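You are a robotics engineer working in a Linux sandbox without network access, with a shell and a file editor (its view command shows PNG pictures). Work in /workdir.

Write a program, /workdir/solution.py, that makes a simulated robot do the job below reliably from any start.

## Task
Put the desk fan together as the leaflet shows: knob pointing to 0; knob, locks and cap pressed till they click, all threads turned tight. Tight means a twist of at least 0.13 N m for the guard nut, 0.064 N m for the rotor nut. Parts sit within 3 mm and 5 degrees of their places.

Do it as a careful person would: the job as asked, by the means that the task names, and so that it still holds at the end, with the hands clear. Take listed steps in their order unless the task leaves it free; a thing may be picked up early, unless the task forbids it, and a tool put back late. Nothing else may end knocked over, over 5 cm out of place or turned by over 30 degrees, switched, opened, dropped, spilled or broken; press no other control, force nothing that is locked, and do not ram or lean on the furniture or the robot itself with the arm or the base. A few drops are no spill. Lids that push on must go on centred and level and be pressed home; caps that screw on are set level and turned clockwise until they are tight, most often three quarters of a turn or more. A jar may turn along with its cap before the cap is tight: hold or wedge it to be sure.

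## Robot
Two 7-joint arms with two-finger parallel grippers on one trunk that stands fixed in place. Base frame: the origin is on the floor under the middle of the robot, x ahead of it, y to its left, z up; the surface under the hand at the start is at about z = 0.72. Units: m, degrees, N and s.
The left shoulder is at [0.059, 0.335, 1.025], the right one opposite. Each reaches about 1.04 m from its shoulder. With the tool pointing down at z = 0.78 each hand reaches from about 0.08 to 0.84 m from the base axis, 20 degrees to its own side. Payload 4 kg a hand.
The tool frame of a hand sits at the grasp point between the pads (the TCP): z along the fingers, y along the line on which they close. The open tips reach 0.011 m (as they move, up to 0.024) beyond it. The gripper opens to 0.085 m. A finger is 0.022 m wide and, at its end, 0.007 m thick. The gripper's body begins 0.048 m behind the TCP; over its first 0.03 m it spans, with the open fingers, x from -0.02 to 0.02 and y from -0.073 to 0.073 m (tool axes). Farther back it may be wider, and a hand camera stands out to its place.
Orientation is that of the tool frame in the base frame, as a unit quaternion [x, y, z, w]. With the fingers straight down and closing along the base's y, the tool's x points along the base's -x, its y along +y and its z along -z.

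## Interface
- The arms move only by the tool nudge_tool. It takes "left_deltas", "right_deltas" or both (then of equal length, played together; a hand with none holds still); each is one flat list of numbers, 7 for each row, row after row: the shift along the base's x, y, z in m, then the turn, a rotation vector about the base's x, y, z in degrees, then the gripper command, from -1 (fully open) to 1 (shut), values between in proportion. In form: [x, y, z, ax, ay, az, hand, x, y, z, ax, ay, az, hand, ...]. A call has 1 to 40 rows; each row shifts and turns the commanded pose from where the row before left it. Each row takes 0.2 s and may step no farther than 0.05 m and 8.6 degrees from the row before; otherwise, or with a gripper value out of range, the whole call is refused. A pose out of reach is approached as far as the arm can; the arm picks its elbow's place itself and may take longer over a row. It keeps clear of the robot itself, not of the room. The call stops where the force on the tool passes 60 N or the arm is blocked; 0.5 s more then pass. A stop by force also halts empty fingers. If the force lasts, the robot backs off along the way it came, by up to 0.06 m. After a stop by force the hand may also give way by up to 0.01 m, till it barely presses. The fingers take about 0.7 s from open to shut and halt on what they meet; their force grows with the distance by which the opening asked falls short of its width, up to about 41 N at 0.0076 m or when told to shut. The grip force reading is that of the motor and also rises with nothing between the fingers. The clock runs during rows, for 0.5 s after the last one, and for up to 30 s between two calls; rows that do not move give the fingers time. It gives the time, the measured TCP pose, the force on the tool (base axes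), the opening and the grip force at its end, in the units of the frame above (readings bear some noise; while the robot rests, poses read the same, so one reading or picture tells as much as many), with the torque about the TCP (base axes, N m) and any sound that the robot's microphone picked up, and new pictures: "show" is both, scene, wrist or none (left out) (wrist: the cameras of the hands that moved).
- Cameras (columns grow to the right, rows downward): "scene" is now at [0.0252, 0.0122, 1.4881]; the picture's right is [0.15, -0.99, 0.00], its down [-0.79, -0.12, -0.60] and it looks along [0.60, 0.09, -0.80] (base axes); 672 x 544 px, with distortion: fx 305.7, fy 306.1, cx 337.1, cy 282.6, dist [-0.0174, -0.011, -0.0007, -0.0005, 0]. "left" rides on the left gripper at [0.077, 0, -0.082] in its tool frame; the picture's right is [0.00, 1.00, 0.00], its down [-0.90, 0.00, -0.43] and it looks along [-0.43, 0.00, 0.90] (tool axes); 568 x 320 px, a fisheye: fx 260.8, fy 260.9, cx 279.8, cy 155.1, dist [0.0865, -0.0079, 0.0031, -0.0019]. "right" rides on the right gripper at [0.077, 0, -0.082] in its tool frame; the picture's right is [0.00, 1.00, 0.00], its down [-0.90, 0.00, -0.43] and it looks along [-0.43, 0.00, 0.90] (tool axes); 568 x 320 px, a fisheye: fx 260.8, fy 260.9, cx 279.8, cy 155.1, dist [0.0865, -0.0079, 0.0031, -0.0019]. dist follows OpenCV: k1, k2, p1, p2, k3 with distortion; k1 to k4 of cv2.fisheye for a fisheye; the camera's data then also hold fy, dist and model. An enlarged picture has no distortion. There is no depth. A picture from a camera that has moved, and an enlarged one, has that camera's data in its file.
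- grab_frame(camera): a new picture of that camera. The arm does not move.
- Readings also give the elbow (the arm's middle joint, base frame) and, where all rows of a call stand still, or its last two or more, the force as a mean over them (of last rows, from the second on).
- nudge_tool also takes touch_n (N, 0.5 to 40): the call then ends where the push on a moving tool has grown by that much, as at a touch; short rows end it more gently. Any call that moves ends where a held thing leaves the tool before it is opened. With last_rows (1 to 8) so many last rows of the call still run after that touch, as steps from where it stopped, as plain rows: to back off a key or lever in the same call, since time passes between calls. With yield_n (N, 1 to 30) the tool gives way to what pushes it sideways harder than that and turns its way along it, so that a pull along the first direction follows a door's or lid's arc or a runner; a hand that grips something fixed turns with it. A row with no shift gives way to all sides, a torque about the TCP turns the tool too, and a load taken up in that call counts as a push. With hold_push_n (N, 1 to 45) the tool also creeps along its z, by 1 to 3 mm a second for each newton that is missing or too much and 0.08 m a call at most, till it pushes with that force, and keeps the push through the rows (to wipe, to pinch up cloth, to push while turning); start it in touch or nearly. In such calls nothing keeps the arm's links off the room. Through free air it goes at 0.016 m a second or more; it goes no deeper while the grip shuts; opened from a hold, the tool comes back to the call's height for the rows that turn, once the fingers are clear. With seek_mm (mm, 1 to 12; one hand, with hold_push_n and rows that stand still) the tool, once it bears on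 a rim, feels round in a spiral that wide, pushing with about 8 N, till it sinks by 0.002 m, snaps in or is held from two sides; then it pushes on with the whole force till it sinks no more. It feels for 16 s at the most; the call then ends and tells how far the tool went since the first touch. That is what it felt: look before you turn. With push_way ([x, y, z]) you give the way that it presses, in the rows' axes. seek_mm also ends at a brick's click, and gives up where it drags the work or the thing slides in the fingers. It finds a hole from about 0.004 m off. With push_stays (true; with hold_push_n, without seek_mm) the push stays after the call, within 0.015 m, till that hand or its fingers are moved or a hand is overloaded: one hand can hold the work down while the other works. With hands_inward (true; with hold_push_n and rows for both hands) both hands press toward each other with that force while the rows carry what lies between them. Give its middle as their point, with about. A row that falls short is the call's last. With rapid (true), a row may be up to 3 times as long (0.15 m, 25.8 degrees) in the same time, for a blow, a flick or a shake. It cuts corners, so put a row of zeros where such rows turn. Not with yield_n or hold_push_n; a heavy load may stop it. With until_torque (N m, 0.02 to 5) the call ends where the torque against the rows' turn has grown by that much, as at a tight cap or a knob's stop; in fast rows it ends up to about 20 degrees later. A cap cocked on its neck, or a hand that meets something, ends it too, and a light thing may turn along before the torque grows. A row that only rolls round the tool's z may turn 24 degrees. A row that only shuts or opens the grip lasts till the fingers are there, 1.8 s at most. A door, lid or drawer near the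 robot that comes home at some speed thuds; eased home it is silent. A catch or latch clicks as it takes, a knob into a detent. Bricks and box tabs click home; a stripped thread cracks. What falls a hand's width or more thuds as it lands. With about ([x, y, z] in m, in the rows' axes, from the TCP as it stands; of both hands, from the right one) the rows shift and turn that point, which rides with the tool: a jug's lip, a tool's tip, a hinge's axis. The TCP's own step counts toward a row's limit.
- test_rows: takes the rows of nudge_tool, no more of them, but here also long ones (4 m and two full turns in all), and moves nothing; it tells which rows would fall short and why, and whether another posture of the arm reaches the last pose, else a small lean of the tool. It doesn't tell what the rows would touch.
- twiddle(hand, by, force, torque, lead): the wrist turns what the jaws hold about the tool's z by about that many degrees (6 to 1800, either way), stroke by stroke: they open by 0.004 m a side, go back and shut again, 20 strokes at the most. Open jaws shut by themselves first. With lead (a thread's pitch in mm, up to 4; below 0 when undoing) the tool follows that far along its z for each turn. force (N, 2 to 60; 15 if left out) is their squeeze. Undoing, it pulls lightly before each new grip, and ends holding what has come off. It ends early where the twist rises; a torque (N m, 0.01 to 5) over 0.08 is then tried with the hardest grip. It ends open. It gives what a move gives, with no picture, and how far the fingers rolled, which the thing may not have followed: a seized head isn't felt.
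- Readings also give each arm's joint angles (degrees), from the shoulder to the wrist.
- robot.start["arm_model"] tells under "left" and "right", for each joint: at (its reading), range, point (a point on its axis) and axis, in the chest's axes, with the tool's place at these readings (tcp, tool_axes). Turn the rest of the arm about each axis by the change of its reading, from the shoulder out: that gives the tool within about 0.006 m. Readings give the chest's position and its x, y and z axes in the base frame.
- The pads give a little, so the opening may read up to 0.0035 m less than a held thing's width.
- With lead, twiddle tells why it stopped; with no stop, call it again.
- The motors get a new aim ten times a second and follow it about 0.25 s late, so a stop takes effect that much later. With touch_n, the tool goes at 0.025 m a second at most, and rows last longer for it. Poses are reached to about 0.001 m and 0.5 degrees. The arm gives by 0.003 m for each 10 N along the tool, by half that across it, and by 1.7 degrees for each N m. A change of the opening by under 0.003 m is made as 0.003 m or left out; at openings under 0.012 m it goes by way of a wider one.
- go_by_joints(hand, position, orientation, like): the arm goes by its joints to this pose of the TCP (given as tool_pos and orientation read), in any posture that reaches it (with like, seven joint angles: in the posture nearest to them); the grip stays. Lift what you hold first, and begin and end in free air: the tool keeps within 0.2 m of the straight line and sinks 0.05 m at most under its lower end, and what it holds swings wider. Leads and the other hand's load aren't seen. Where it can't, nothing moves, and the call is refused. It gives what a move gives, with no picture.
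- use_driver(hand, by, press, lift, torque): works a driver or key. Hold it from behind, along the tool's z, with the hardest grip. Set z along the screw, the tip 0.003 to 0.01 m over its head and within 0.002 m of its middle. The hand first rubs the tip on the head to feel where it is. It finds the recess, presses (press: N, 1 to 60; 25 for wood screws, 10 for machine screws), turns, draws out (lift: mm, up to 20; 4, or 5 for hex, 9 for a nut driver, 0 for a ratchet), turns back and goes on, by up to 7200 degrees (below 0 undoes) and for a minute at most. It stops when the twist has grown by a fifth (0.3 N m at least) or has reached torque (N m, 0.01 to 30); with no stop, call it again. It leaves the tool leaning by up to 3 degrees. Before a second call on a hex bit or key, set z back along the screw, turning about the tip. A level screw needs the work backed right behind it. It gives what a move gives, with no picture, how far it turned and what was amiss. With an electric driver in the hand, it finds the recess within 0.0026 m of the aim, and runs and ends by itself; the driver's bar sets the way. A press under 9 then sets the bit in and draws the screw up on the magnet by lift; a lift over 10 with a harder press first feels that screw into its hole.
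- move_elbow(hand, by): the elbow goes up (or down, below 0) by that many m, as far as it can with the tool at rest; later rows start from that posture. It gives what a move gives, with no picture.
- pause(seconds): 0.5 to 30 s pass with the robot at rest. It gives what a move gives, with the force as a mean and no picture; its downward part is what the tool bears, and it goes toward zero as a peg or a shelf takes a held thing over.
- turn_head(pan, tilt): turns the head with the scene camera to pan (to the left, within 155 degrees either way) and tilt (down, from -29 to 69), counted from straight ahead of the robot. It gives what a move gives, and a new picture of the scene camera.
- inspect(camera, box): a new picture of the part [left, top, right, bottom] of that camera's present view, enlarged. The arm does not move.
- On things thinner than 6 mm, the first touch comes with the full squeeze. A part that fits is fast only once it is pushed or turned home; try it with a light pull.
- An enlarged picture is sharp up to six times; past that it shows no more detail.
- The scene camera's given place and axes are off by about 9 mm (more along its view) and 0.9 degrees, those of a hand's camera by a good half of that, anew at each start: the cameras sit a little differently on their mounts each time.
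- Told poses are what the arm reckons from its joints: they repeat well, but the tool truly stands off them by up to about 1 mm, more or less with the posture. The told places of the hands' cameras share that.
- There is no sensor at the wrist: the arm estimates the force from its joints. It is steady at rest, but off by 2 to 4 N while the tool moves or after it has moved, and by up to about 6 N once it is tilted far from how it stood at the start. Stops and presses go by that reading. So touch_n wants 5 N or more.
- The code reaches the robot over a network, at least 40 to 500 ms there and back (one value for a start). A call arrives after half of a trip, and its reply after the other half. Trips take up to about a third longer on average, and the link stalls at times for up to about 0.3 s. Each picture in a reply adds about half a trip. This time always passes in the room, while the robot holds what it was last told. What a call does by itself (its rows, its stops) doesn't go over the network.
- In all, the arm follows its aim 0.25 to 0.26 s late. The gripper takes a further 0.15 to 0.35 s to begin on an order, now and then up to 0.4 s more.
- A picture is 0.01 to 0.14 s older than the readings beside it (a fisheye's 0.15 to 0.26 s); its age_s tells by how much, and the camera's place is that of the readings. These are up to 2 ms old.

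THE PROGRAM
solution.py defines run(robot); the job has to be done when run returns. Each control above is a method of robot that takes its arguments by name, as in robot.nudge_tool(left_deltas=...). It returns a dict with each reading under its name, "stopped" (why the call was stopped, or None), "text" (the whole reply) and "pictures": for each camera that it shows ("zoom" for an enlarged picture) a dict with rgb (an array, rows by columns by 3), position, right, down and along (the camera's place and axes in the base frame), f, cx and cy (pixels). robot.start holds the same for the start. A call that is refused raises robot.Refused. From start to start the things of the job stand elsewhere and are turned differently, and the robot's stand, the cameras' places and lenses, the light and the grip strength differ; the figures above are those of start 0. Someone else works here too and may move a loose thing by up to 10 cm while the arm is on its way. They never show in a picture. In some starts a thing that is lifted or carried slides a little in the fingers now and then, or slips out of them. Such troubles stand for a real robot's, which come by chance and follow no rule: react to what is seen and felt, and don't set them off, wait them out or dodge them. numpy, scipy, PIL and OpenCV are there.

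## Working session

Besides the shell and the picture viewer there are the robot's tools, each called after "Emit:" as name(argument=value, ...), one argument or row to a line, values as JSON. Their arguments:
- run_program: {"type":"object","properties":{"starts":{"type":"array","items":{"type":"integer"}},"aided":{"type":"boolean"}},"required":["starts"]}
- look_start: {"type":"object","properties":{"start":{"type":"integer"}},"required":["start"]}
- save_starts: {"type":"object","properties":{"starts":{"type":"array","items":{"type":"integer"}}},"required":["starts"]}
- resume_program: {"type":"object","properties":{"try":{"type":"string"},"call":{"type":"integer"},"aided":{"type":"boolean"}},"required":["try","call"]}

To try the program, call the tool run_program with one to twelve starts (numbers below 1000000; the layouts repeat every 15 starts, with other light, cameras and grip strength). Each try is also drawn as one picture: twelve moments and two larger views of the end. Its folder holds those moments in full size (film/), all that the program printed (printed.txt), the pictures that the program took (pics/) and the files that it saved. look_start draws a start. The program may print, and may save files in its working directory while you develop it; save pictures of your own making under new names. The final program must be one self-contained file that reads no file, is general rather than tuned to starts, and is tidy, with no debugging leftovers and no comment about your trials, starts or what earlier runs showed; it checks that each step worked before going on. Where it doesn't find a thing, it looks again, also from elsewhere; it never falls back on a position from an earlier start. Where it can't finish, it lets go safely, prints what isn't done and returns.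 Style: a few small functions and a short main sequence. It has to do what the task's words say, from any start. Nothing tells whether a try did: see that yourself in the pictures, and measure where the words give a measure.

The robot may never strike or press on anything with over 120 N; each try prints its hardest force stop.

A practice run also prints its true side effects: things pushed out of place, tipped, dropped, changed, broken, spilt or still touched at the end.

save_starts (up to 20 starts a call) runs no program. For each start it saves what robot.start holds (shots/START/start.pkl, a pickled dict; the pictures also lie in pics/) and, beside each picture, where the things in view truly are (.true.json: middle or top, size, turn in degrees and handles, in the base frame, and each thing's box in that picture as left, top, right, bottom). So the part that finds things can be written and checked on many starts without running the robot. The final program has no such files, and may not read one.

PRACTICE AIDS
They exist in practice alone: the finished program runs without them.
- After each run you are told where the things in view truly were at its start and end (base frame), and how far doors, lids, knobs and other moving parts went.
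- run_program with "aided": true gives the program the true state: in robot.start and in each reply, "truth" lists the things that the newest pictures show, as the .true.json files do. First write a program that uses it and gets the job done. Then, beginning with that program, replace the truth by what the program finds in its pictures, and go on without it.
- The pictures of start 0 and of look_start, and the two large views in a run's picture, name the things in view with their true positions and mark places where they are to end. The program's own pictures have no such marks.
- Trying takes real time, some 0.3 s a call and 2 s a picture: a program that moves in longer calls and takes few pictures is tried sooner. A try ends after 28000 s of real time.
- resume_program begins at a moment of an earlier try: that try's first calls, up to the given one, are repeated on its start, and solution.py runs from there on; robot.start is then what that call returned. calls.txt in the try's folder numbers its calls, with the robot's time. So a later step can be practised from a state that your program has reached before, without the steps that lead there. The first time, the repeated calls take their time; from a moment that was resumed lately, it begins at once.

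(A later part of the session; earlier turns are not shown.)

View /workdir/runs/001_start0/leaf.png

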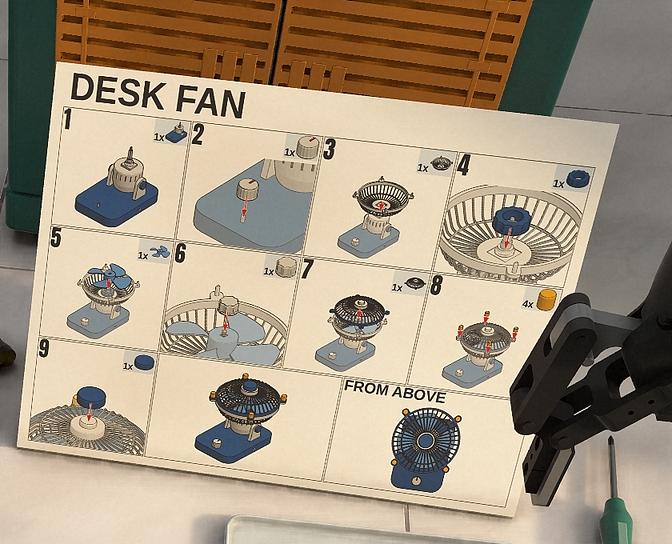

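View /workdir/runs/001_start0/film.png

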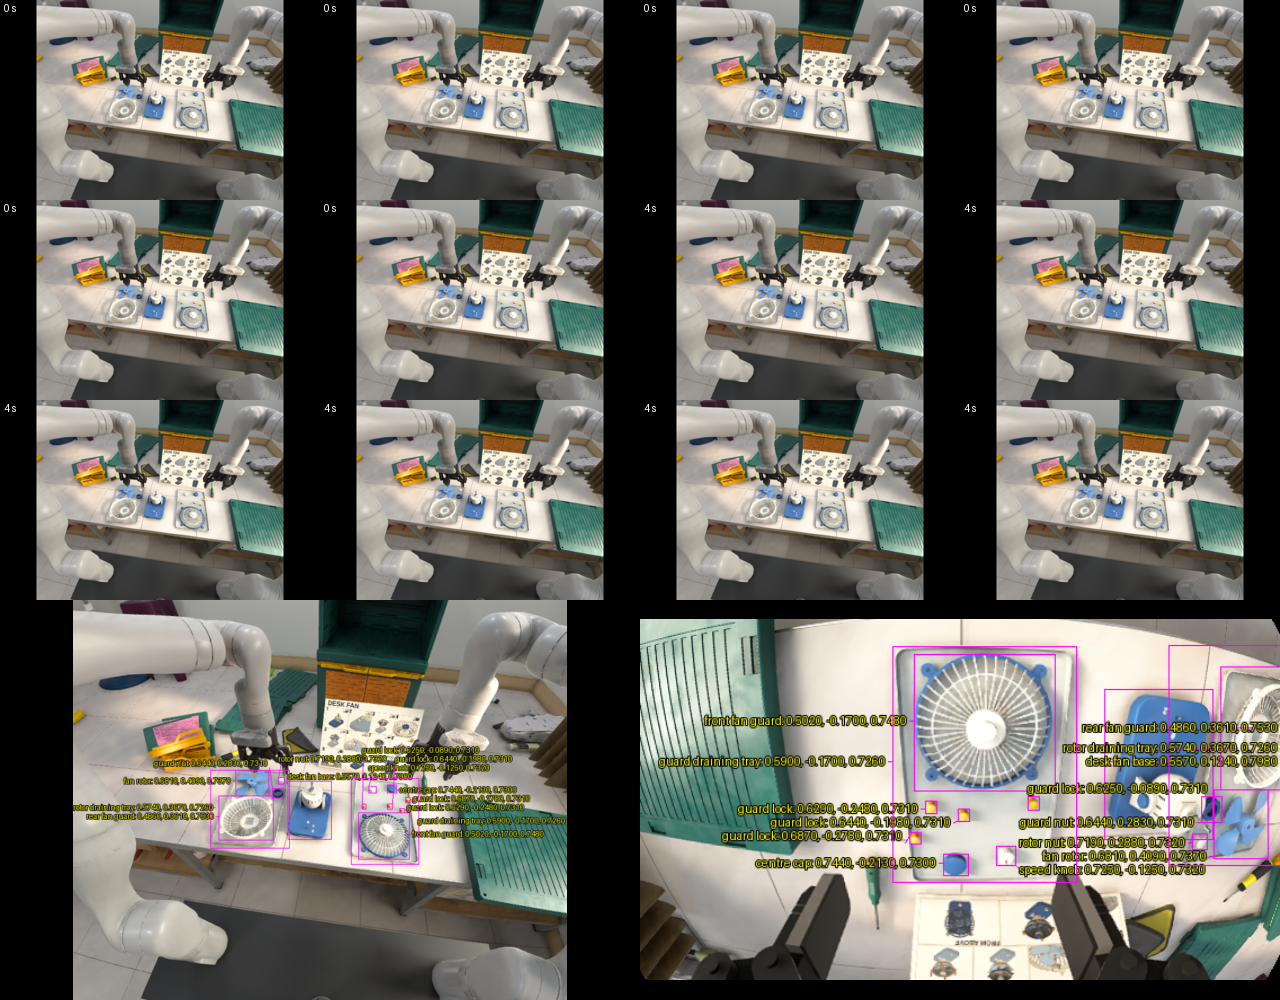

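View /workdir/runs/001_start0/l1.png

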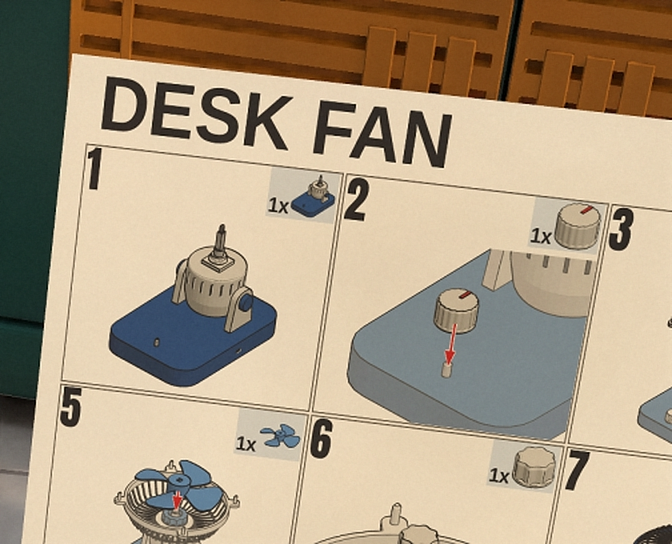

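View /workdir/runs/001_start0/l2.png

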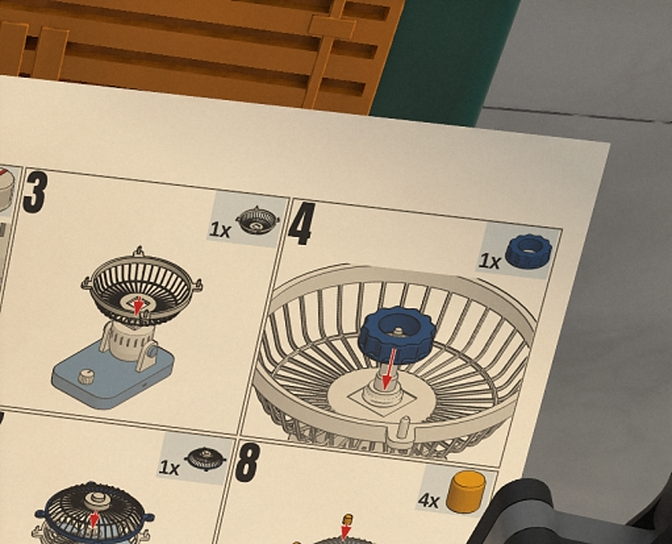

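View /workdir/runs/001_start0/l3.png

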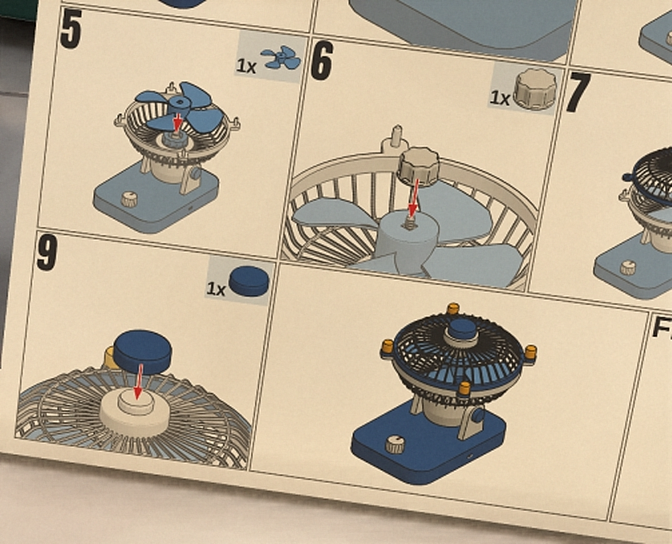

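View /workdir/runs/001_start0/base.png

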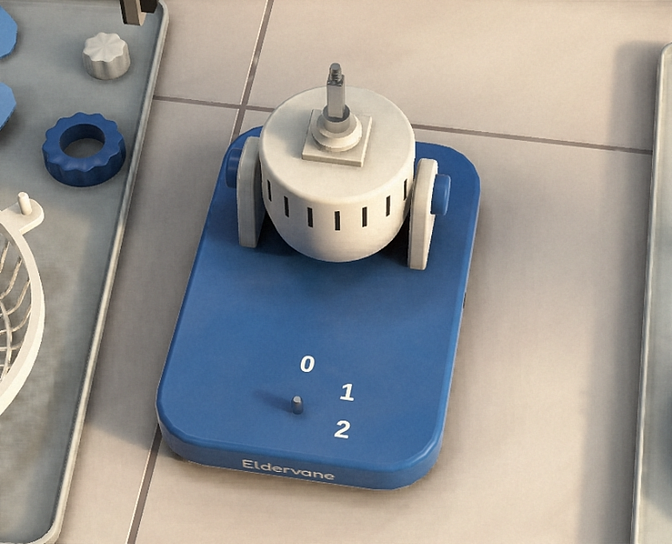

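View /workdir/runs/001_start0/trayl.png

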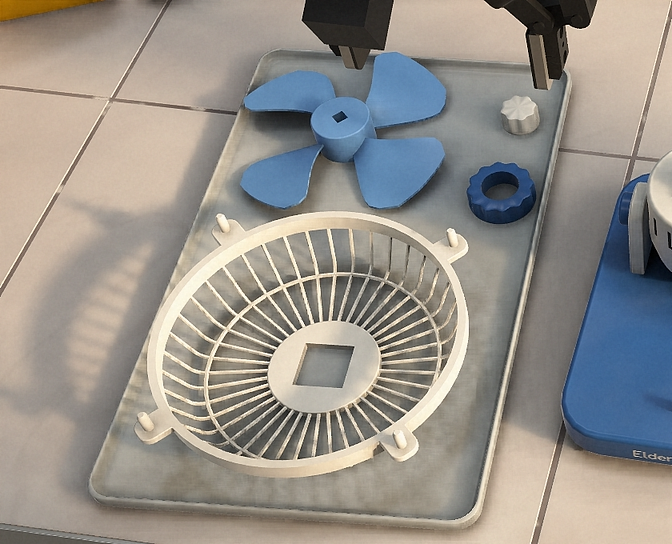

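View /workdir/runs/001_start0/trayr.png

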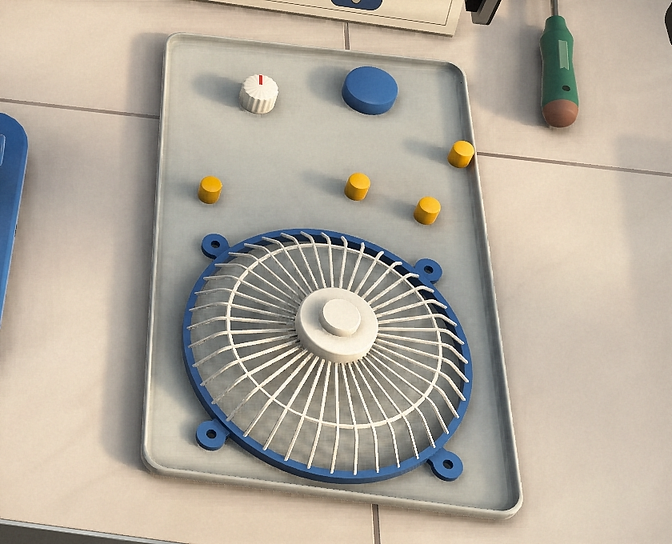

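```bash
cd /workdir; cat > /tmp/m.py <<'EOF'
import pickle, json, numpy as np, cv2
ims=[]
for i in range(15):
    s=pickle.load(open(f'shots/{i}/start.pkl','rb'))
    im=s['pictures']['scene']['rgb']
    ims.append(cv2.putText(np.ascontiguousarray(im[100:420,100:580]),str(i),(5,25),0,1,(255,0,0),2))
    t=json.load(open(f'shots/{i}/pics/000_scene.true.json'))['things']
    print(i, s['head pan, tilt'], s['left_tool_pos'], s['right_tool_pos'], s['chest position'])
    for x in t: print('    ',x['name'],x['centre'],x['size'],x['yaw'],x['foot_top_z'])
ims.append(ims[0]*0)
cv2.imwrite('/tmp/a.png',np.vstack([np.hstack(ims[i:i+3]) for i in (0,3,6)])[...,::-1])
cv2.imwrite('/tmp/b.png',np.vstack([np.hstack(ims[i:i+3]) for i in (9,12)])[...,::-1])
EOF
python3 /tmp/m.py
```

```text
0 [8.6, 52.8] [0.4924, 0.2301, 1.0195] [0.5006, -0.212, 1.0605] [0.0, -0.0001, 1.0249]
     desk fan base [0.557, 0.124, 0.798] [0.15, 0.22, 0.156] -91.0 [0.72, 0.876]
     rear fan guard [0.486, 0.361, 0.753] [0.194, 0.194, 0.058] -86.0 [0.724, 0.782]
     fan rotor [0.681, 0.409, 0.737] [0.163, 0.163, 0.026] -41.0 [0.724, 0.75]
     front fan guard [0.502, -0.17, 0.748] [0.194, 0.194, 0.049] -90.0 [0.724, 0.773]
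     speed knob [0.725, -0.125, 0.732] [0.028, 0.028, 0.017] -90.0 [0.724, 0.741]
     guard nut [0.644, 0.283, 0.731] [0.048, 0.048, 0.014] -86.0 [0.724, 0.738]
     rotor nut [0.719, 0.288, 0.732] [0.028, 0.028, 0.016] -86.0 [0.724, 0.74]
     guard lock [0.625, -0.089, 0.731] [0.016, 0.016, 0.015] -94.0 [0.724, 0.739]
     guard lock [0.644, -0.198, 0.731] [0.016, 0.016, 0.015] -29.0 [0.724, 0.739]
     guard lock [0.687, -0.278, 0.731] [0.016, 0.016, 0.015] -84.0 [0.724, 0.739]
     guard lock [0.629, -0.248, 0.731] [0.016, 0.016, 0.015] 120.0 [0.724, 0.739]
     centre cap [0.744, -0.213, 0.73] [0.042, 0.042, 0.013] 90.0 [0.724, 0.737]
     rotor draining tray [0.574, 0.367, 0.726] [0.24, 0.39, 0.012] -86.0 [0.72, 0.732]
     guard draining tray [0.59, -0.17, 0.726] [0.24, 0.39, 0.012] -90.0 [0.72, 0.732]
1 [7.7, 53.1] [0.4378, 0.1403, 1.0762] [0.4967, -0.2213, 1.0432] [0.0001, 0.0001, 1.0247]
     desk fan base [0.589, 0.054, 0.798] [0.15, 0.22, 0.156] -3.0 [0.72, 0.876]
     rear fan guard [0.55, 0.314, 0.753] [0.194, 0.194, 0.058] -92.0 [0.724, 0.782]
     fan rotor [0.749, 0.343, 0.737] [0.163, 0.163, 0.026] -47.0 [0.724, 0.75]
     front fan guard [0.549, -0.222, 0.748] [0.194, 0.194, 0.049] -90.0 [0.724, 0.773]
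     speed knob [0.747, -0.13, 0.732] [0.028, 0.028, 0.017] -52.0 [0.724, 0.741]
     guard nut [0.701, 0.222, 0.731] [0.048, 0.048, 0.014] -92.0 [0.724, 0.738]
     rotor nut [0.776, 0.219, 0.732] [0.028, 0.028, 0.016] -92.0 [0.724, 0.74]
     guard lock [0.636, -0.356, 0.727] [0.016, 0.016, 0.015] 145.0 [0.72, 0.735]
     guard lock [0.731, -0.203, 0.731] [0.016, 0.016, 0.015] -10.0 [0.724, 0.739]
     guard lock [0.697, -0.248, 0.731] [0.016, 0.016, 0.015] -90.0 [0.724, 0.739]
     guard lock [0.694, -0.283, 0.731] [0.016, 0.016, 0.015] 47.0 [0.724, 0.739]
     centre cap [0.778, -0.296, 0.73] [0.042, 0.042, 0.013] -150.0 [0.724, 0.737]
     guard draining tray [0.637, -0.221, 0.726] [0.24, 0.39, 0.012] -90.0 [0.72, 0.732]
     rotor draining tray [0.638, 0.312, 0.726] [0.24, 0.39, 0.012] -92.0 [0.72, 0.732]
2 [2.7, 49.6] [0.5137, 0.1776, 1.031] [0.481, -0.2536, 1.0056] [0.0001, 0.0002, 1.0248]
     desk fan base [0.575, 0.019, 0.798] [0.15, 0.22, 0.156] 89.0 [0.72, 0.876]
     rear fan guard [0.528, 0.311, 0.753] [0.194, 0.194, 0.058] -88.0 [0.724, 0.782]
     fan rotor [0.724, 0.354, 0.737] [0.163, 0.163, 0.026] -43.0 [0.724, 0.75]
     front fan guard [0.552, -0.237, 0.748] [0.194, 0.194, 0.049] -87.0 [0.724, 0.773]
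     speed knob [0.787, -0.146, 0.732] [0.028, 0.028, 0.017] -77.0 [0.724, 0.741]
     guard nut [0.684, 0.229, 0.731] [0.048, 0.048, 0.014] -88.0 [0.724, 0.738]
     rotor nut [0.759, 0.232, 0.732] [0.028, 0.028, 0.016] -88.0 [0.724, 0.74]
     guard lock [0.74, -0.218, 0.731] [0.016, 0.016, 0.015] 35.0 [0.724, 0.739]
     guard lock [0.679, -0.172, 0.731] [0.016, 0.016, 0.015] -73.0 [0.724, 0.739]
     guard lock [0.671, -0.227, 0.731] [0.016, 0.016, 0.015] 4.0 [0.724, 0.739]
     guard lock [0.731, -0.163, 0.731] [0.016, 0.016, 0.015] 162.0 [0.724, 0.739]
     centre cap [0.808, -0.249, 0.73] [0.042, 0.042, 0.013] -50.0 [0.724, 0.737]
     guard draining tray [0.64, -0.231, 0.726] [0.24, 0.39, 0.012] -87.0 [0.72, 0.732]
     rotor draining tray [0.616, 0.314, 0.726] [0.24, 0.39, 0.012] -88.0 [0.72, 0.732]
3 [0.7, 53.0] [0.536, 0.0893, 1.016] [0.4632, -0.2846, 1.0877] [-0.0001, -0.0001, 1.0247]
     desk fan base [0.603, 0.0, 0.798] [0.15, 0.22, 0.156] 77.0 [0.72, 0.876]
     rear fan guard [0.493, 0.237, 0.753] [0.194, 0.194, 0.058] -89.0 [0.724, 0.782]
     fan rotor [0.69, 0.277, 0.737] [0.163, 0.163, 0.026] -44.0 [0.724, 0.75]
     front fan guard [0.502, -0.27, 0.748] [0.194, 0.194, 0.049] -90.0 [0.724, 0.773]
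     speed knob [0.728, -0.194, 0.732] [0.028, 0.028, 0.017] -113.0 [0.724, 0.741]
     guard nut [0.648, 0.153, 0.731] [0.048, 0.048, 0.014] -89.0 [0.724, 0.738]
     rotor nut [0.723, 0.154, 0.732] [0.028, 0.028, 0.016] -89.0 [0.724, 0.74]
     guard lock [0.676, -0.285, 0.731] [0.016, 0.016, 0.015] 146.0 [0.724, 0.739]
     guard lock [0.627, -0.246, 0.731] [0.016, 0.016, 0.015] -69.0 [0.724, 0.739]
     guard lock [0.629, -0.315, 0.731] [0.016, 0.016, 0.015] 8.0 [0.724, 0.739]
     guard lock [0.661, -0.409, 0.727] [0.016, 0.016, 0.015] 107.0 [0.72, 0.735]
     centre cap [0.725, -0.31, 0.73] [0.042, 0.042, 0.013] -90.0 [0.724, 0.737]
     rotor draining tray [0.581, 0.239, 0.726] [0.24, 0.39, 0.012] -89.0 [0.72, 0.732]
     guard draining tray [0.59, -0.27, 0.726] [0.24, 0.39, 0.012] -90.0 [0.72, 0.732]
4 [13.9, 55.4] [0.5404, 0.3347, 1.0056] [0.5002, -0.2128, 0.9914] [-0.0001, -0.0001, 1.0248]
     desk fan base [0.515, 0.122, 0.798] [0.15, 0.22, 0.156] -94.0 [0.72, 0.876]
     rear fan guard [0.488, 0.356, 0.753] [0.194, 0.194, 0.058] -86.0 [0.724, 0.782]
     fan rotor [0.683, 0.404, 0.737] [0.163, 0.163, 0.026] -41.0 [0.724, 0.75]
     front fan guard [0.494, -0.158, 0.748] [0.194, 0.194, 0.049] -89.0 [0.724, 0.773]
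     speed knob [0.651, -0.062, 0.732] [0.028, 0.028, 0.017] -30.0 [0.724, 0.741]
     guard nut [0.646, 0.278, 0.731] [0.048, 0.048, 0.014] -86.0 [0.724, 0.738]
     rotor nut [0.721, 0.283, 0.732] [0.028, 0.028, 0.016] -86.0 [0.724, 0.74]
     guard lock [0.679, -0.126, 0.731] [0.016, 0.016, 0.015] -160.0 [0.724, 0.739]
     guard lock [0.617, -0.192, 0.731] [0.016, 0.016, 0.015] -175.0 [0.724, 0.739]
     guard lock [0.671, -0.167, 0.731] [0.016, 0.016, 0.015] 136.0 [0.724, 0.739]
     guard lock [0.625, -0.239, 0.731] [0.016, 0.016, 0.015] 136.0 [0.724, 0.739]
     centre cap [0.688, -0.249, 0.73] [0.042, 0.042, 0.013] -154.0 [0.724, 0.737]
     rotor draining tray [0.576, 0.362, 0.726] [0.24, 0.39, 0.012] -86.0 [0.72, 0.732]
     guard draining tray [0.582, -0.156, 0.726] [0.24, 0.39, 0.012] -89.0 [0.72, 0.732]
     screwdriver [0.83, -0.369, 0.731] [0.026, 0.026, 0.198] 84.0 [0.717, 0.746]
5 [9.6, 52.1] [0.4857, 0.245, 1.0243] [0.5066, -0.1971, 1.0395] [-0.0, 0.0, 1.0247]
     desk fan base [0.585, 0.096, 0.798] [0.15, 0.22, 0.156] -32.0 [0.72, 0.876]
     rear fan guard [0.552, 0.37, 0.753] [0.194, 0.194, 0.058] -90.0 [0.724, 0.782]
     fan rotor [0.75, 0.405, 0.737] [0.163, 0.163, 0.026] -45.0 [0.724, 0.75]
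     front fan guard [0.552, -0.17, 0.748] [0.194, 0.194, 0.049] -90.0 [0.724, 0.773]
     speed knob [0.771, -0.071, 0.732] [0.028, 0.028, 0.017] -45.0 [0.724, 0.741]
     guard nut [0.705, 0.282, 0.731] [0.048, 0.048, 0.014] -90.0 [0.724, 0.738]
     rotor nut [0.78, 0.282, 0.732] [0.028, 0.028, 0.016] -90.0 [0.724, 0.74]
     guard lock [0.673, -0.093, 0.731] [0.016, 0.016, 0.015] -166.0 [0.724, 0.739]
     guard lock [0.756, -0.3, 0.727] [0.016, 0.016, 0.015] -129.0 [0.72, 0.735]
     guard lock [0.615, -0.304, 0.727] [0.016, 0.016, 0.015] 111.0 [0.72, 0.735]
     guard lock [0.718, -0.133, 0.731] [0.016, 0.016, 0.015] -70.0 [0.724, 0.739]
     centre cap [0.796, -0.242, 0.73] [0.042, 0.042, 0.013] 153.0 [0.724, 0.737]
     guard draining tray [0.64, -0.17, 0.726] [0.24, 0.39, 0.012] -90.0 [0.72, 0.732]
     rotor draining tray [0.64, 0.37, 0.726] [0.24, 0.39, 0.012] -90.0 [0.72, 0.732]
6 [8.7, 54.4] [0.5087, 0.1904, 1.0007] [0.4876, -0.2394, 0.9844] [-0.0001, 0.0, 1.0248]
     desk fan base [0.564, 0.043, 0.798] [0.15, 0.22, 0.156] -77.0 [0.72, 0.876]
     rear fan guard [0.498, 0.299, 0.753] [0.194, 0.194, 0.058] -86.0 [0.724, 0.782]
     fan rotor [0.693, 0.349, 0.737] [0.163, 0.163, 0.026] -41.0 [0.724, 0.75]
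     front fan guard [0.494, -0.229, 0.748] [0.194, 0.194, 0.049] -89.0 [0.724, 0.773]
     speed knob [0.728, -0.155, 0.732] [0.028, 0.028, 0.017] 0.0 [0.724, 0.741]
     guard nut [0.658, 0.223, 0.731] [0.048, 0.048, 0.014] -86.0 [0.724, 0.738]
     rotor nut [0.732, 0.229, 0.732] [0.028, 0.028, 0.016] -86.0 [0.724, 0.74]
     guard lock [0.626, -0.232, 0.731] [0.016, 0.016, 0.015] 68.0 [0.724, 0.739]
     guard lock [0.635, -0.272, 0.731] [0.016, 0.016, 0.015] -20.0 [0.724, 0.739]
     guard lock [0.674, -0.202, 0.731] [0.016, 0.016, 0.015] 163.0 [0.724, 0.739]
     guard lock [0.644, -0.306, 0.731] [0.016, 0.016, 0.015] -89.0 [0.724, 0.739]
     centre cap [0.74, -0.256, 0.73] [0.042, 0.042, 0.013] -121.0 [0.724, 0.737]
     guard draining tray [0.582, -0.227, 0.726] [0.24, 0.39, 0.012] -89.0 [0.72, 0.732]
     rotor draining tray [0.586, 0.305, 0.726] [0.24, 0.39, 0.012] -86.0 [0.72, 0.732]
     screwdriver [0.83, -0.419, 0.731] [0.026, 0.026, 0.198] 84.0 [0.717, 0.746]
7 [6.8, 51.7] [0.4489, 0.0992, 1.0467] [0.469, -0.2746, 1.0574] [0.0, 0.0, 1.0247]
     desk fan base [0.61, 0.042, 0.798] [0.15, 0.22, 0.156] 178.0 [0.72, 0.876]
     rear fan guard [0.541, 0.307, 0.753] [0.194, 0.194, 0.058] -90.0 [0.724, 0.782]
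     fan rotor [0.739, 0.343, 0.737] [0.163, 0.163, 0.026] -45.0 [0.724, 0.75]
     front fan guard [0.578, -0.217, 0.748] [0.194, 0.194, 0.049] 2.0 [0.724, 0.773]
     speed knob [0.776, -0.155, 0.732] [0.028, 0.028, 0.017] -116.0 [0.724, 0.741]
     guard nut [0.694, 0.22, 0.731] [0.048, 0.048, 0.014] -90.0 [0.724, 0.738]
     rotor nut [0.769, 0.22, 0.732] [0.028, 0.028, 0.016] -90.0 [0.724, 0.74]
     guard lock [0.7, -0.139, 0.731] [0.016, 0.016, 0.015] -90.0 [0.724, 0.739]
     guard lock [0.727, -0.205, 0.731] [0.016, 0.016, 0.015] 66.0 [0.724, 0.739]
     guard lock [0.717, -0.351, 0.727] [0.016, 0.016, 0.015] -55.0 [0.72, 0.735]
     guard lock [0.7, -0.301, 0.731] [0.016, 0.016, 0.015] -90.0 [0.724, 0.739]
     centre cap [0.784, -0.294, 0.73] [0.042, 0.042, 0.013] -156.0 [0.724, 0.737]
     guard draining tray [0.64, -0.22, 0.726] [0.24, 0.39, 0.012] -90.0 [0.72, 0.732]
     rotor draining tray [0.629, 0.308, 0.726] [0.24, 0.39, 0.012] -90.0 [0.72, 0.732]
8 [-8.8, 58.5] [0.4506, 0.0907, 1.0563] [0.4171, -0.3487, 1.0938] [0.0, 0.0, 1.0248]
     desk fan base [0.546, -0.06, 0.798] [0.15, 0.22, 0.156] -10.0 [0.72, 0.876]
     rear fan guard [0.503, 0.202, 0.753] [0.194, 0.194, 0.058] -87.0 [0.724, 0.782]
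     fan rotor [0.698, 0.248, 0.737] [0.163, 0.163, 0.026] -42.0 [0.724, 0.75]
     front fan guard [0.502, -0.32, 0.748] [0.194, 0.194, 0.049] -90.0 [0.724, 0.773]
     speed knob [0.736, -0.294, 0.732] [0.028, 0.028, 0.017] -35.0 [0.724, 0.741]
     guard nut [0.66, 0.123, 0.731] [0.048, 0.048, 0.014] -87.0 [0.724, 0.738]
     rotor nut [0.735, 0.127, 0.732] [0.028, 0.028, 0.016] -87.0 [0.724, 0.74]
     guard lock [0.625, -0.453, 0.727] [0.016, 0.016, 0.015] -113.0 [0.72, 0.735]
     guard lock [0.692, -0.246, 0.731] [0.016, 0.016, 0.015] 41.0 [0.724, 0.739]
     guard lock [0.621, -0.314, 0.731] [0.016, 0.016, 0.015] -87.0 [0.724, 0.739]
     guard lock [0.626, -0.366, 0.731] [0.016, 0.016, 0.015] -46.0 [0.724, 0.739]
     centre cap [0.761, -0.382, 0.73] [0.042, 0.042, 0.013] -54.0 [0.724, 0.737]
     rotor draining tray [0.59, 0.207, 0.726] [0.24, 0.39, 0.012] -87.0 [0.72, 0.732]
     guard draining tray [0.59, -0.32, 0.726] [0.24, 0.39, 0.012] -90.0 [0.72, 0.732]
9 [2.8, 48.4] [0.4433, 0.1221, 1.0404] [0.5193, -0.3514, 1.0117] [-0.0, -0.0001, 1.0248]
     desk fan base [0.562, 0.027, 0.798] [0.15, 0.22, 0.156] -102.0 [0.72, 0.876]
     rear fan guard [0.43, 0.267, 0.753] [0.194, 0.194, 0.058] -89.0 [0.724, 0.782]
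     fan rotor [0.627, 0.306, 0.737] [0.163, 0.163, 0.026] -44.0 [0.724, 0.75]
     front fan guard [0.457, -0.264, 0.748] [0.194, 0.194, 0.049] -93.0 [0.724, 0.773]
     speed knob [0.682, -0.232, 0.732] [0.028, 0.028, 0.017] -93.0 [0.724, 0.741]
     guard nut [0.584, 0.182, 0.731] [0.048, 0.048, 0.014] -89.0 [0.724, 0.738]
     rotor nut [0.659, 0.184, 0.732] [0.028, 0.028, 0.016] -89.0 [0.724, 0.74]
     guard lock [0.609, -0.192, 0.731] [0.016, 0.016, 0.015] -93.0 [0.724, 0.739]
     guard lock [0.583, -0.269, 0.731] [0.016, 0.016, 0.015] -81.0 [0.724, 0.739]
     guard lock [0.661, -0.268, 0.731] [0.016, 0.016, 0.015] 65.0 [0.724, 0.739]
     guard lock [0.586, -0.222, 0.731] [0.016, 0.016, 0.015] -170.0 [0.724, 0.739]
     centre cap [0.706, -0.358, 0.73] [0.042, 0.042, 0.013] -144.0 [0.724, 0.737]
     guard draining tray [0.545, -0.269, 0.726] [0.24, 0.39, 0.012] -93.0 [0.72, 0.732]
     rotor draining tray [0.518, 0.269, 0.726] [0.24, 0.39, 0.012] -89.0 [0.72, 0.732]
     screwdriver [0.78, -0.469, 0.731] [0.026, 0.026, 0.198] 84.0 [0.717, 0.746]
     desk fan leaflet [0.866, -0.189, 0.853] [0.42, 0.193, 0.265] -91.0 [0.72, 0.985]
10 [-2.1, 51.0] [0.5326, 0.1079, 1.0194] [0.4535, -0.2995, 1.0675] [0.0, -0.0001, 1.0249]
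     desk fan base [0.607, -0.009, 0.798] [0.15, 0.22, 0.156] 94.0 [0.72, 0.876]
     rear fan guard [0.552, 0.22, 0.753] [0.194, 0.194, 0.058] -90.0 [0.724, 0.782]
     fan rotor [0.75, 0.255, 0.737] [0.163, 0.163, 0.026] -45.0 [0.724, 0.75]
     front fan guard [0.562, -0.322, 0.748] [0.194, 0.194, 0.049] -92.0 [0.724, 0.773]
     speed knob [0.785, -0.316, 0.732] [0.028, 0.028, 0.017] -119.0 [0.724, 0.741]
     guard nut [0.705, 0.132, 0.731] [0.048, 0.048, 0.014] -90.0 [0.724, 0.738]
     rotor nut [0.78, 0.132, 0.732] [0.028, 0.028, 0.016] -90.0 [0.724, 0.74]
     guard lock [0.691, -0.268, 0.731] [0.016, 0.016, 0.015] 169.0 [0.724, 0.739]
     guard lock [0.723, -0.316, 0.731] [0.016, 0.016, 0.015] 123.0 [0.724, 0.739]
     guard lock [0.731, -0.245, 0.731] [0.016, 0.016, 0.015] -96.0 [0.724, 0.739]
     guard lock [0.695, -0.426, 0.731] [0.016, 0.016, 0.015] -122.0 [0.724, 0.739]
     centre cap [0.788, -0.413, 0.73] [0.042, 0.042, 0.013] 51.0 [0.724, 0.737]
     rotor draining tray [0.64, 0.22, 0.726] [0.24, 0.39, 0.012] -90.0 [0.72, 0.732]
     guard draining tray [0.65, -0.325, 0.726] [0.24, 0.39, 0.012] -92.0 [0.72, 0.732]
11 [-3.3, 52.3] [0.524, 0.1437, 1.0096] [0.474, -0.2658, 1.019] [0.0001, 0.0, 1.025]
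     desk fan base [0.486, 0.006, 0.798] [0.15, 0.22, 0.156] -136.0 [0.72, 0.876]
     rear fan guard [0.502, 0.27, 0.753] [0.194, 0.194, 0.058] -90.0 [0.724, 0.782]
     fan rotor [0.7, 0.305, 0.737] [0.163, 0.163, 0.026] -45.0 [0.724, 0.75]
     front fan guard [0.502, -0.27, 0.748] [0.194, 0.194, 0.049] -90.0 [0.724, 0.773]
     speed knob [0.724, -0.186, 0.732] [0.028, 0.028, 0.017] -72.0 [0.724, 0.741]
     guard nut [0.655, 0.182, 0.731] [0.048, 0.048, 0.014] -90.0 [0.724, 0.738]
     rotor nut [0.73, 0.182, 0.732] [0.028, 0.028, 0.016] -90.0 [0.724, 0.74]
     guard lock [0.581, -0.405, 0.727] [0.016, 0.016, 0.015] -100.0 [0.72, 0.735]
     guard lock [0.67, -0.251, 0.731] [0.016, 0.016, 0.015] 56.0 [0.724, 0.739]
     guard lock [0.66, -0.378, 0.731] [0.016, 0.016, 0.015] 95.0 [0.724, 0.739]
     guard lock [0.65, -0.351, 0.731] [0.016, 0.016, 0.015] -90.0 [0.724, 0.739]
     centre cap [0.725, -0.31, 0.73] [0.042, 0.042, 0.013] -90.0 [0.724, 0.737]
     guard draining tray [0.59, -0.27, 0.726] [0.24, 0.39, 0.012] -90.0 [0.72, 0.732]
     rotor draining tray [0.59, 0.27, 0.726] [0.24, 0.39, 0.012] -90.0 [0.72, 0.732]
12 [9.7, 48.3] [0.4721, 0.2699, 1.0098] [0.4429, -0.1226, 1.0672] [0.0001, 0.0, 1.0249]
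     desk fan base [0.591, 0.096, 0.798] [0.15, 0.22, 0.156] 113.0 [0.72, 0.876]
     rear fan guard [0.53, 0.375, 0.753] [0.194, 0.194, 0.058] -91.0 [0.724, 0.782]
     fan rotor [0.729, 0.408, 0.737] [0.163, 0.163, 0.026] -46.0 [0.724, 0.75]
     front fan guard [0.552, -0.17, 0.748] [0.194, 0.194, 0.049] -90.0 [0.724, 0.773]
     speed knob [0.693, -0.078, 0.732] [0.028, 0.028, 0.017] 127.0 [0.724, 0.741]
     guard nut [0.683, 0.285, 0.731] [0.048, 0.048, 0.014] -91.0 [0.724, 0.738]
     rotor nut [0.758, 0.284, 0.732] [0.028, 0.028, 0.016] -91.0 [0.724, 0.74]
     guard lock [0.737, -0.088, 0.731] [0.016, 0.016, 0.015] -148.0 [0.724, 0.739]
     guard lock [0.737, -0.135, 0.731] [0.016, 0.016, 0.015] 133.0 [0.724, 0.739]
     guard lock [0.759, -0.168, 0.731] [0.016, 0.016, 0.015] -84.0 [0.724, 0.739]
     guard lock [0.724, -0.275, 0.731] [0.016, 0.016, 0.015] -67.0 [0.724, 0.739]
     centre cap [0.731, -0.214, 0.73] [0.042, 0.042, 0.013] 170.0 [0.724, 0.737]
     rotor draining tray [0.618, 0.374, 0.726] [0.24, 0.39, 0.012] -91.0 [0.72, 0.732]
     guard draining tray [0.64, -0.17, 0.726] [0.24, 0.39, 0.012] -90.0 [0.72, 0.732]
13 [10.7, 56.8] [0.5068, 0.1959, 1.0313] [0.5134, -0.1783, 0.9936] [-0.0, 0.0001, 1.0246]
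     desk fan base [0.604, 0.079, 0.798] [0.15, 0.22, 0.156] 0.0 [0.72, 0.876]
     rear fan guard [0.484, 0.372, 0.753] [0.194, 0.194, 0.058] -91.0 [0.724, 0.782]
     fan rotor [0.683, 0.402, 0.737] [0.163, 0.163, 0.026] -46.0 [0.724, 0.75]
     front fan guard [0.502, -0.17, 0.748] [0.194, 0.194, 0.049] -90.0 [0.724, 0.773]
     speed knob [0.734, -0.106, 0.732] [0.028, 0.028, 0.017] -130.0 [0.724, 0.741]
     guard nut [0.635, 0.28, 0.731] [0.048, 0.048, 0.014] -91.0 [0.724, 0.738]
     rotor nut [0.71, 0.278, 0.732] [0.028, 0.028, 0.016] -91.0 [0.724, 0.74]
     guard lock [0.677, -0.105, 0.731] [0.016, 0.016, 0.015] 80.0 [0.724, 0.739]
     guard lock [0.674, -0.14, 0.731] [0.016, 0.016, 0.015] 52.0 [0.724, 0.739]
     guard lock [0.65, -0.197, 0.731] [0.016, 0.016, 0.015] -90.0 [0.724, 0.739]
     guard lock [0.638, -0.267, 0.731] [0.016, 0.016, 0.015] -4.0 [0.724, 0.739]
     centre cap [0.707, -0.266, 0.73] [0.042, 0.042, 0.013] -96.0 [0.724, 0.737]
     guard draining tray [0.59, -0.17, 0.726] [0.24, 0.39, 0.012] -90.0 [0.72, 0.732]
     rotor draining tray [0.572, 0.37, 0.726] [0.24, 0.39, 0.012] -91.0 [0.72, 0.732]
     screwdriver [0.83, -0.368, 0.731] [0.026, 0.026, 0.198] 84.0 [0.717, 0.746]
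     desk fan leaflet [0.918, -0.108, 0.853] [0.42, 0.193, 0.265] -86.0 [0.72, 0.985]
14 [12.5, 50.1] [0.5094, 0.1884, 0.9912] [0.4895, -0.2362, 1.0455] [0.0001, -0.0001, 1.0246]
     desk fan base [0.548, 0.1, 0.798] [0.15, 0.22, 0.156] -126.0 [0.72, 0.876]
     rear fan guard [0.497, 0.364, 0.753] [0.194, 0.194, 0.058] -89.0 [0.724, 0.782]
     fan rotor [0.694, 0.403, 0.737] [0.163, 0.163, 0.026] -44.0 [0.724, 0.75]
     front fan guard [0.502, -0.17, 0.748] [0.194, 0.194, 0.049] -90.0 [0.724, 0.773]
     speed knob [0.676, -0.068, 0.732] [0.028, 0.028, 0.017] -52.0 [0.724, 0.741]
     guard nut [0.651, 0.279, 0.731] [0.048, 0.048, 0.014] -89.0 [0.724, 0.738]
     rotor nut [0.726, 0.28, 0.732] [0.028, 0.028, 0.016] -89.0 [0.724, 0.74]
     guard lock [0.629, -0.3, 0.727] [0.016, 0.016, 0.015] 92.0 [0.72, 0.735]
     guard lock [0.65, -0.143, 0.731] [0.016, 0.016, 0.015] -90.0 [0.724, 0.739]
     guard lock [0.65, -0.197, 0.731] [0.016, 0.016, 0.015] -90.0 [0.724, 0.739]
     guard lock [0.65, -0.251, 0.731] [0.016, 0.016, 0.015] -90.0 [0.724, 0.739]
     centre cap [0.716, -0.264, 0.73] [0.042, 0.042, 0.013] 142.0 [0.724, 0.737]
     rotor draining tray [0.585, 0.366, 0.726] [0.24, 0.39, 0.012] -89.0 [0.72, 0.732]
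     guard draining tray [0.59, -0.17, 0.726] [0.24, 0.39, 0.012] -90.0 [0.72, 0.732]
     screwdriver [0.83, -0.369, 0.731] [0.026, 0.026, 0.198] 84.0 [0.717, 0.746]
```

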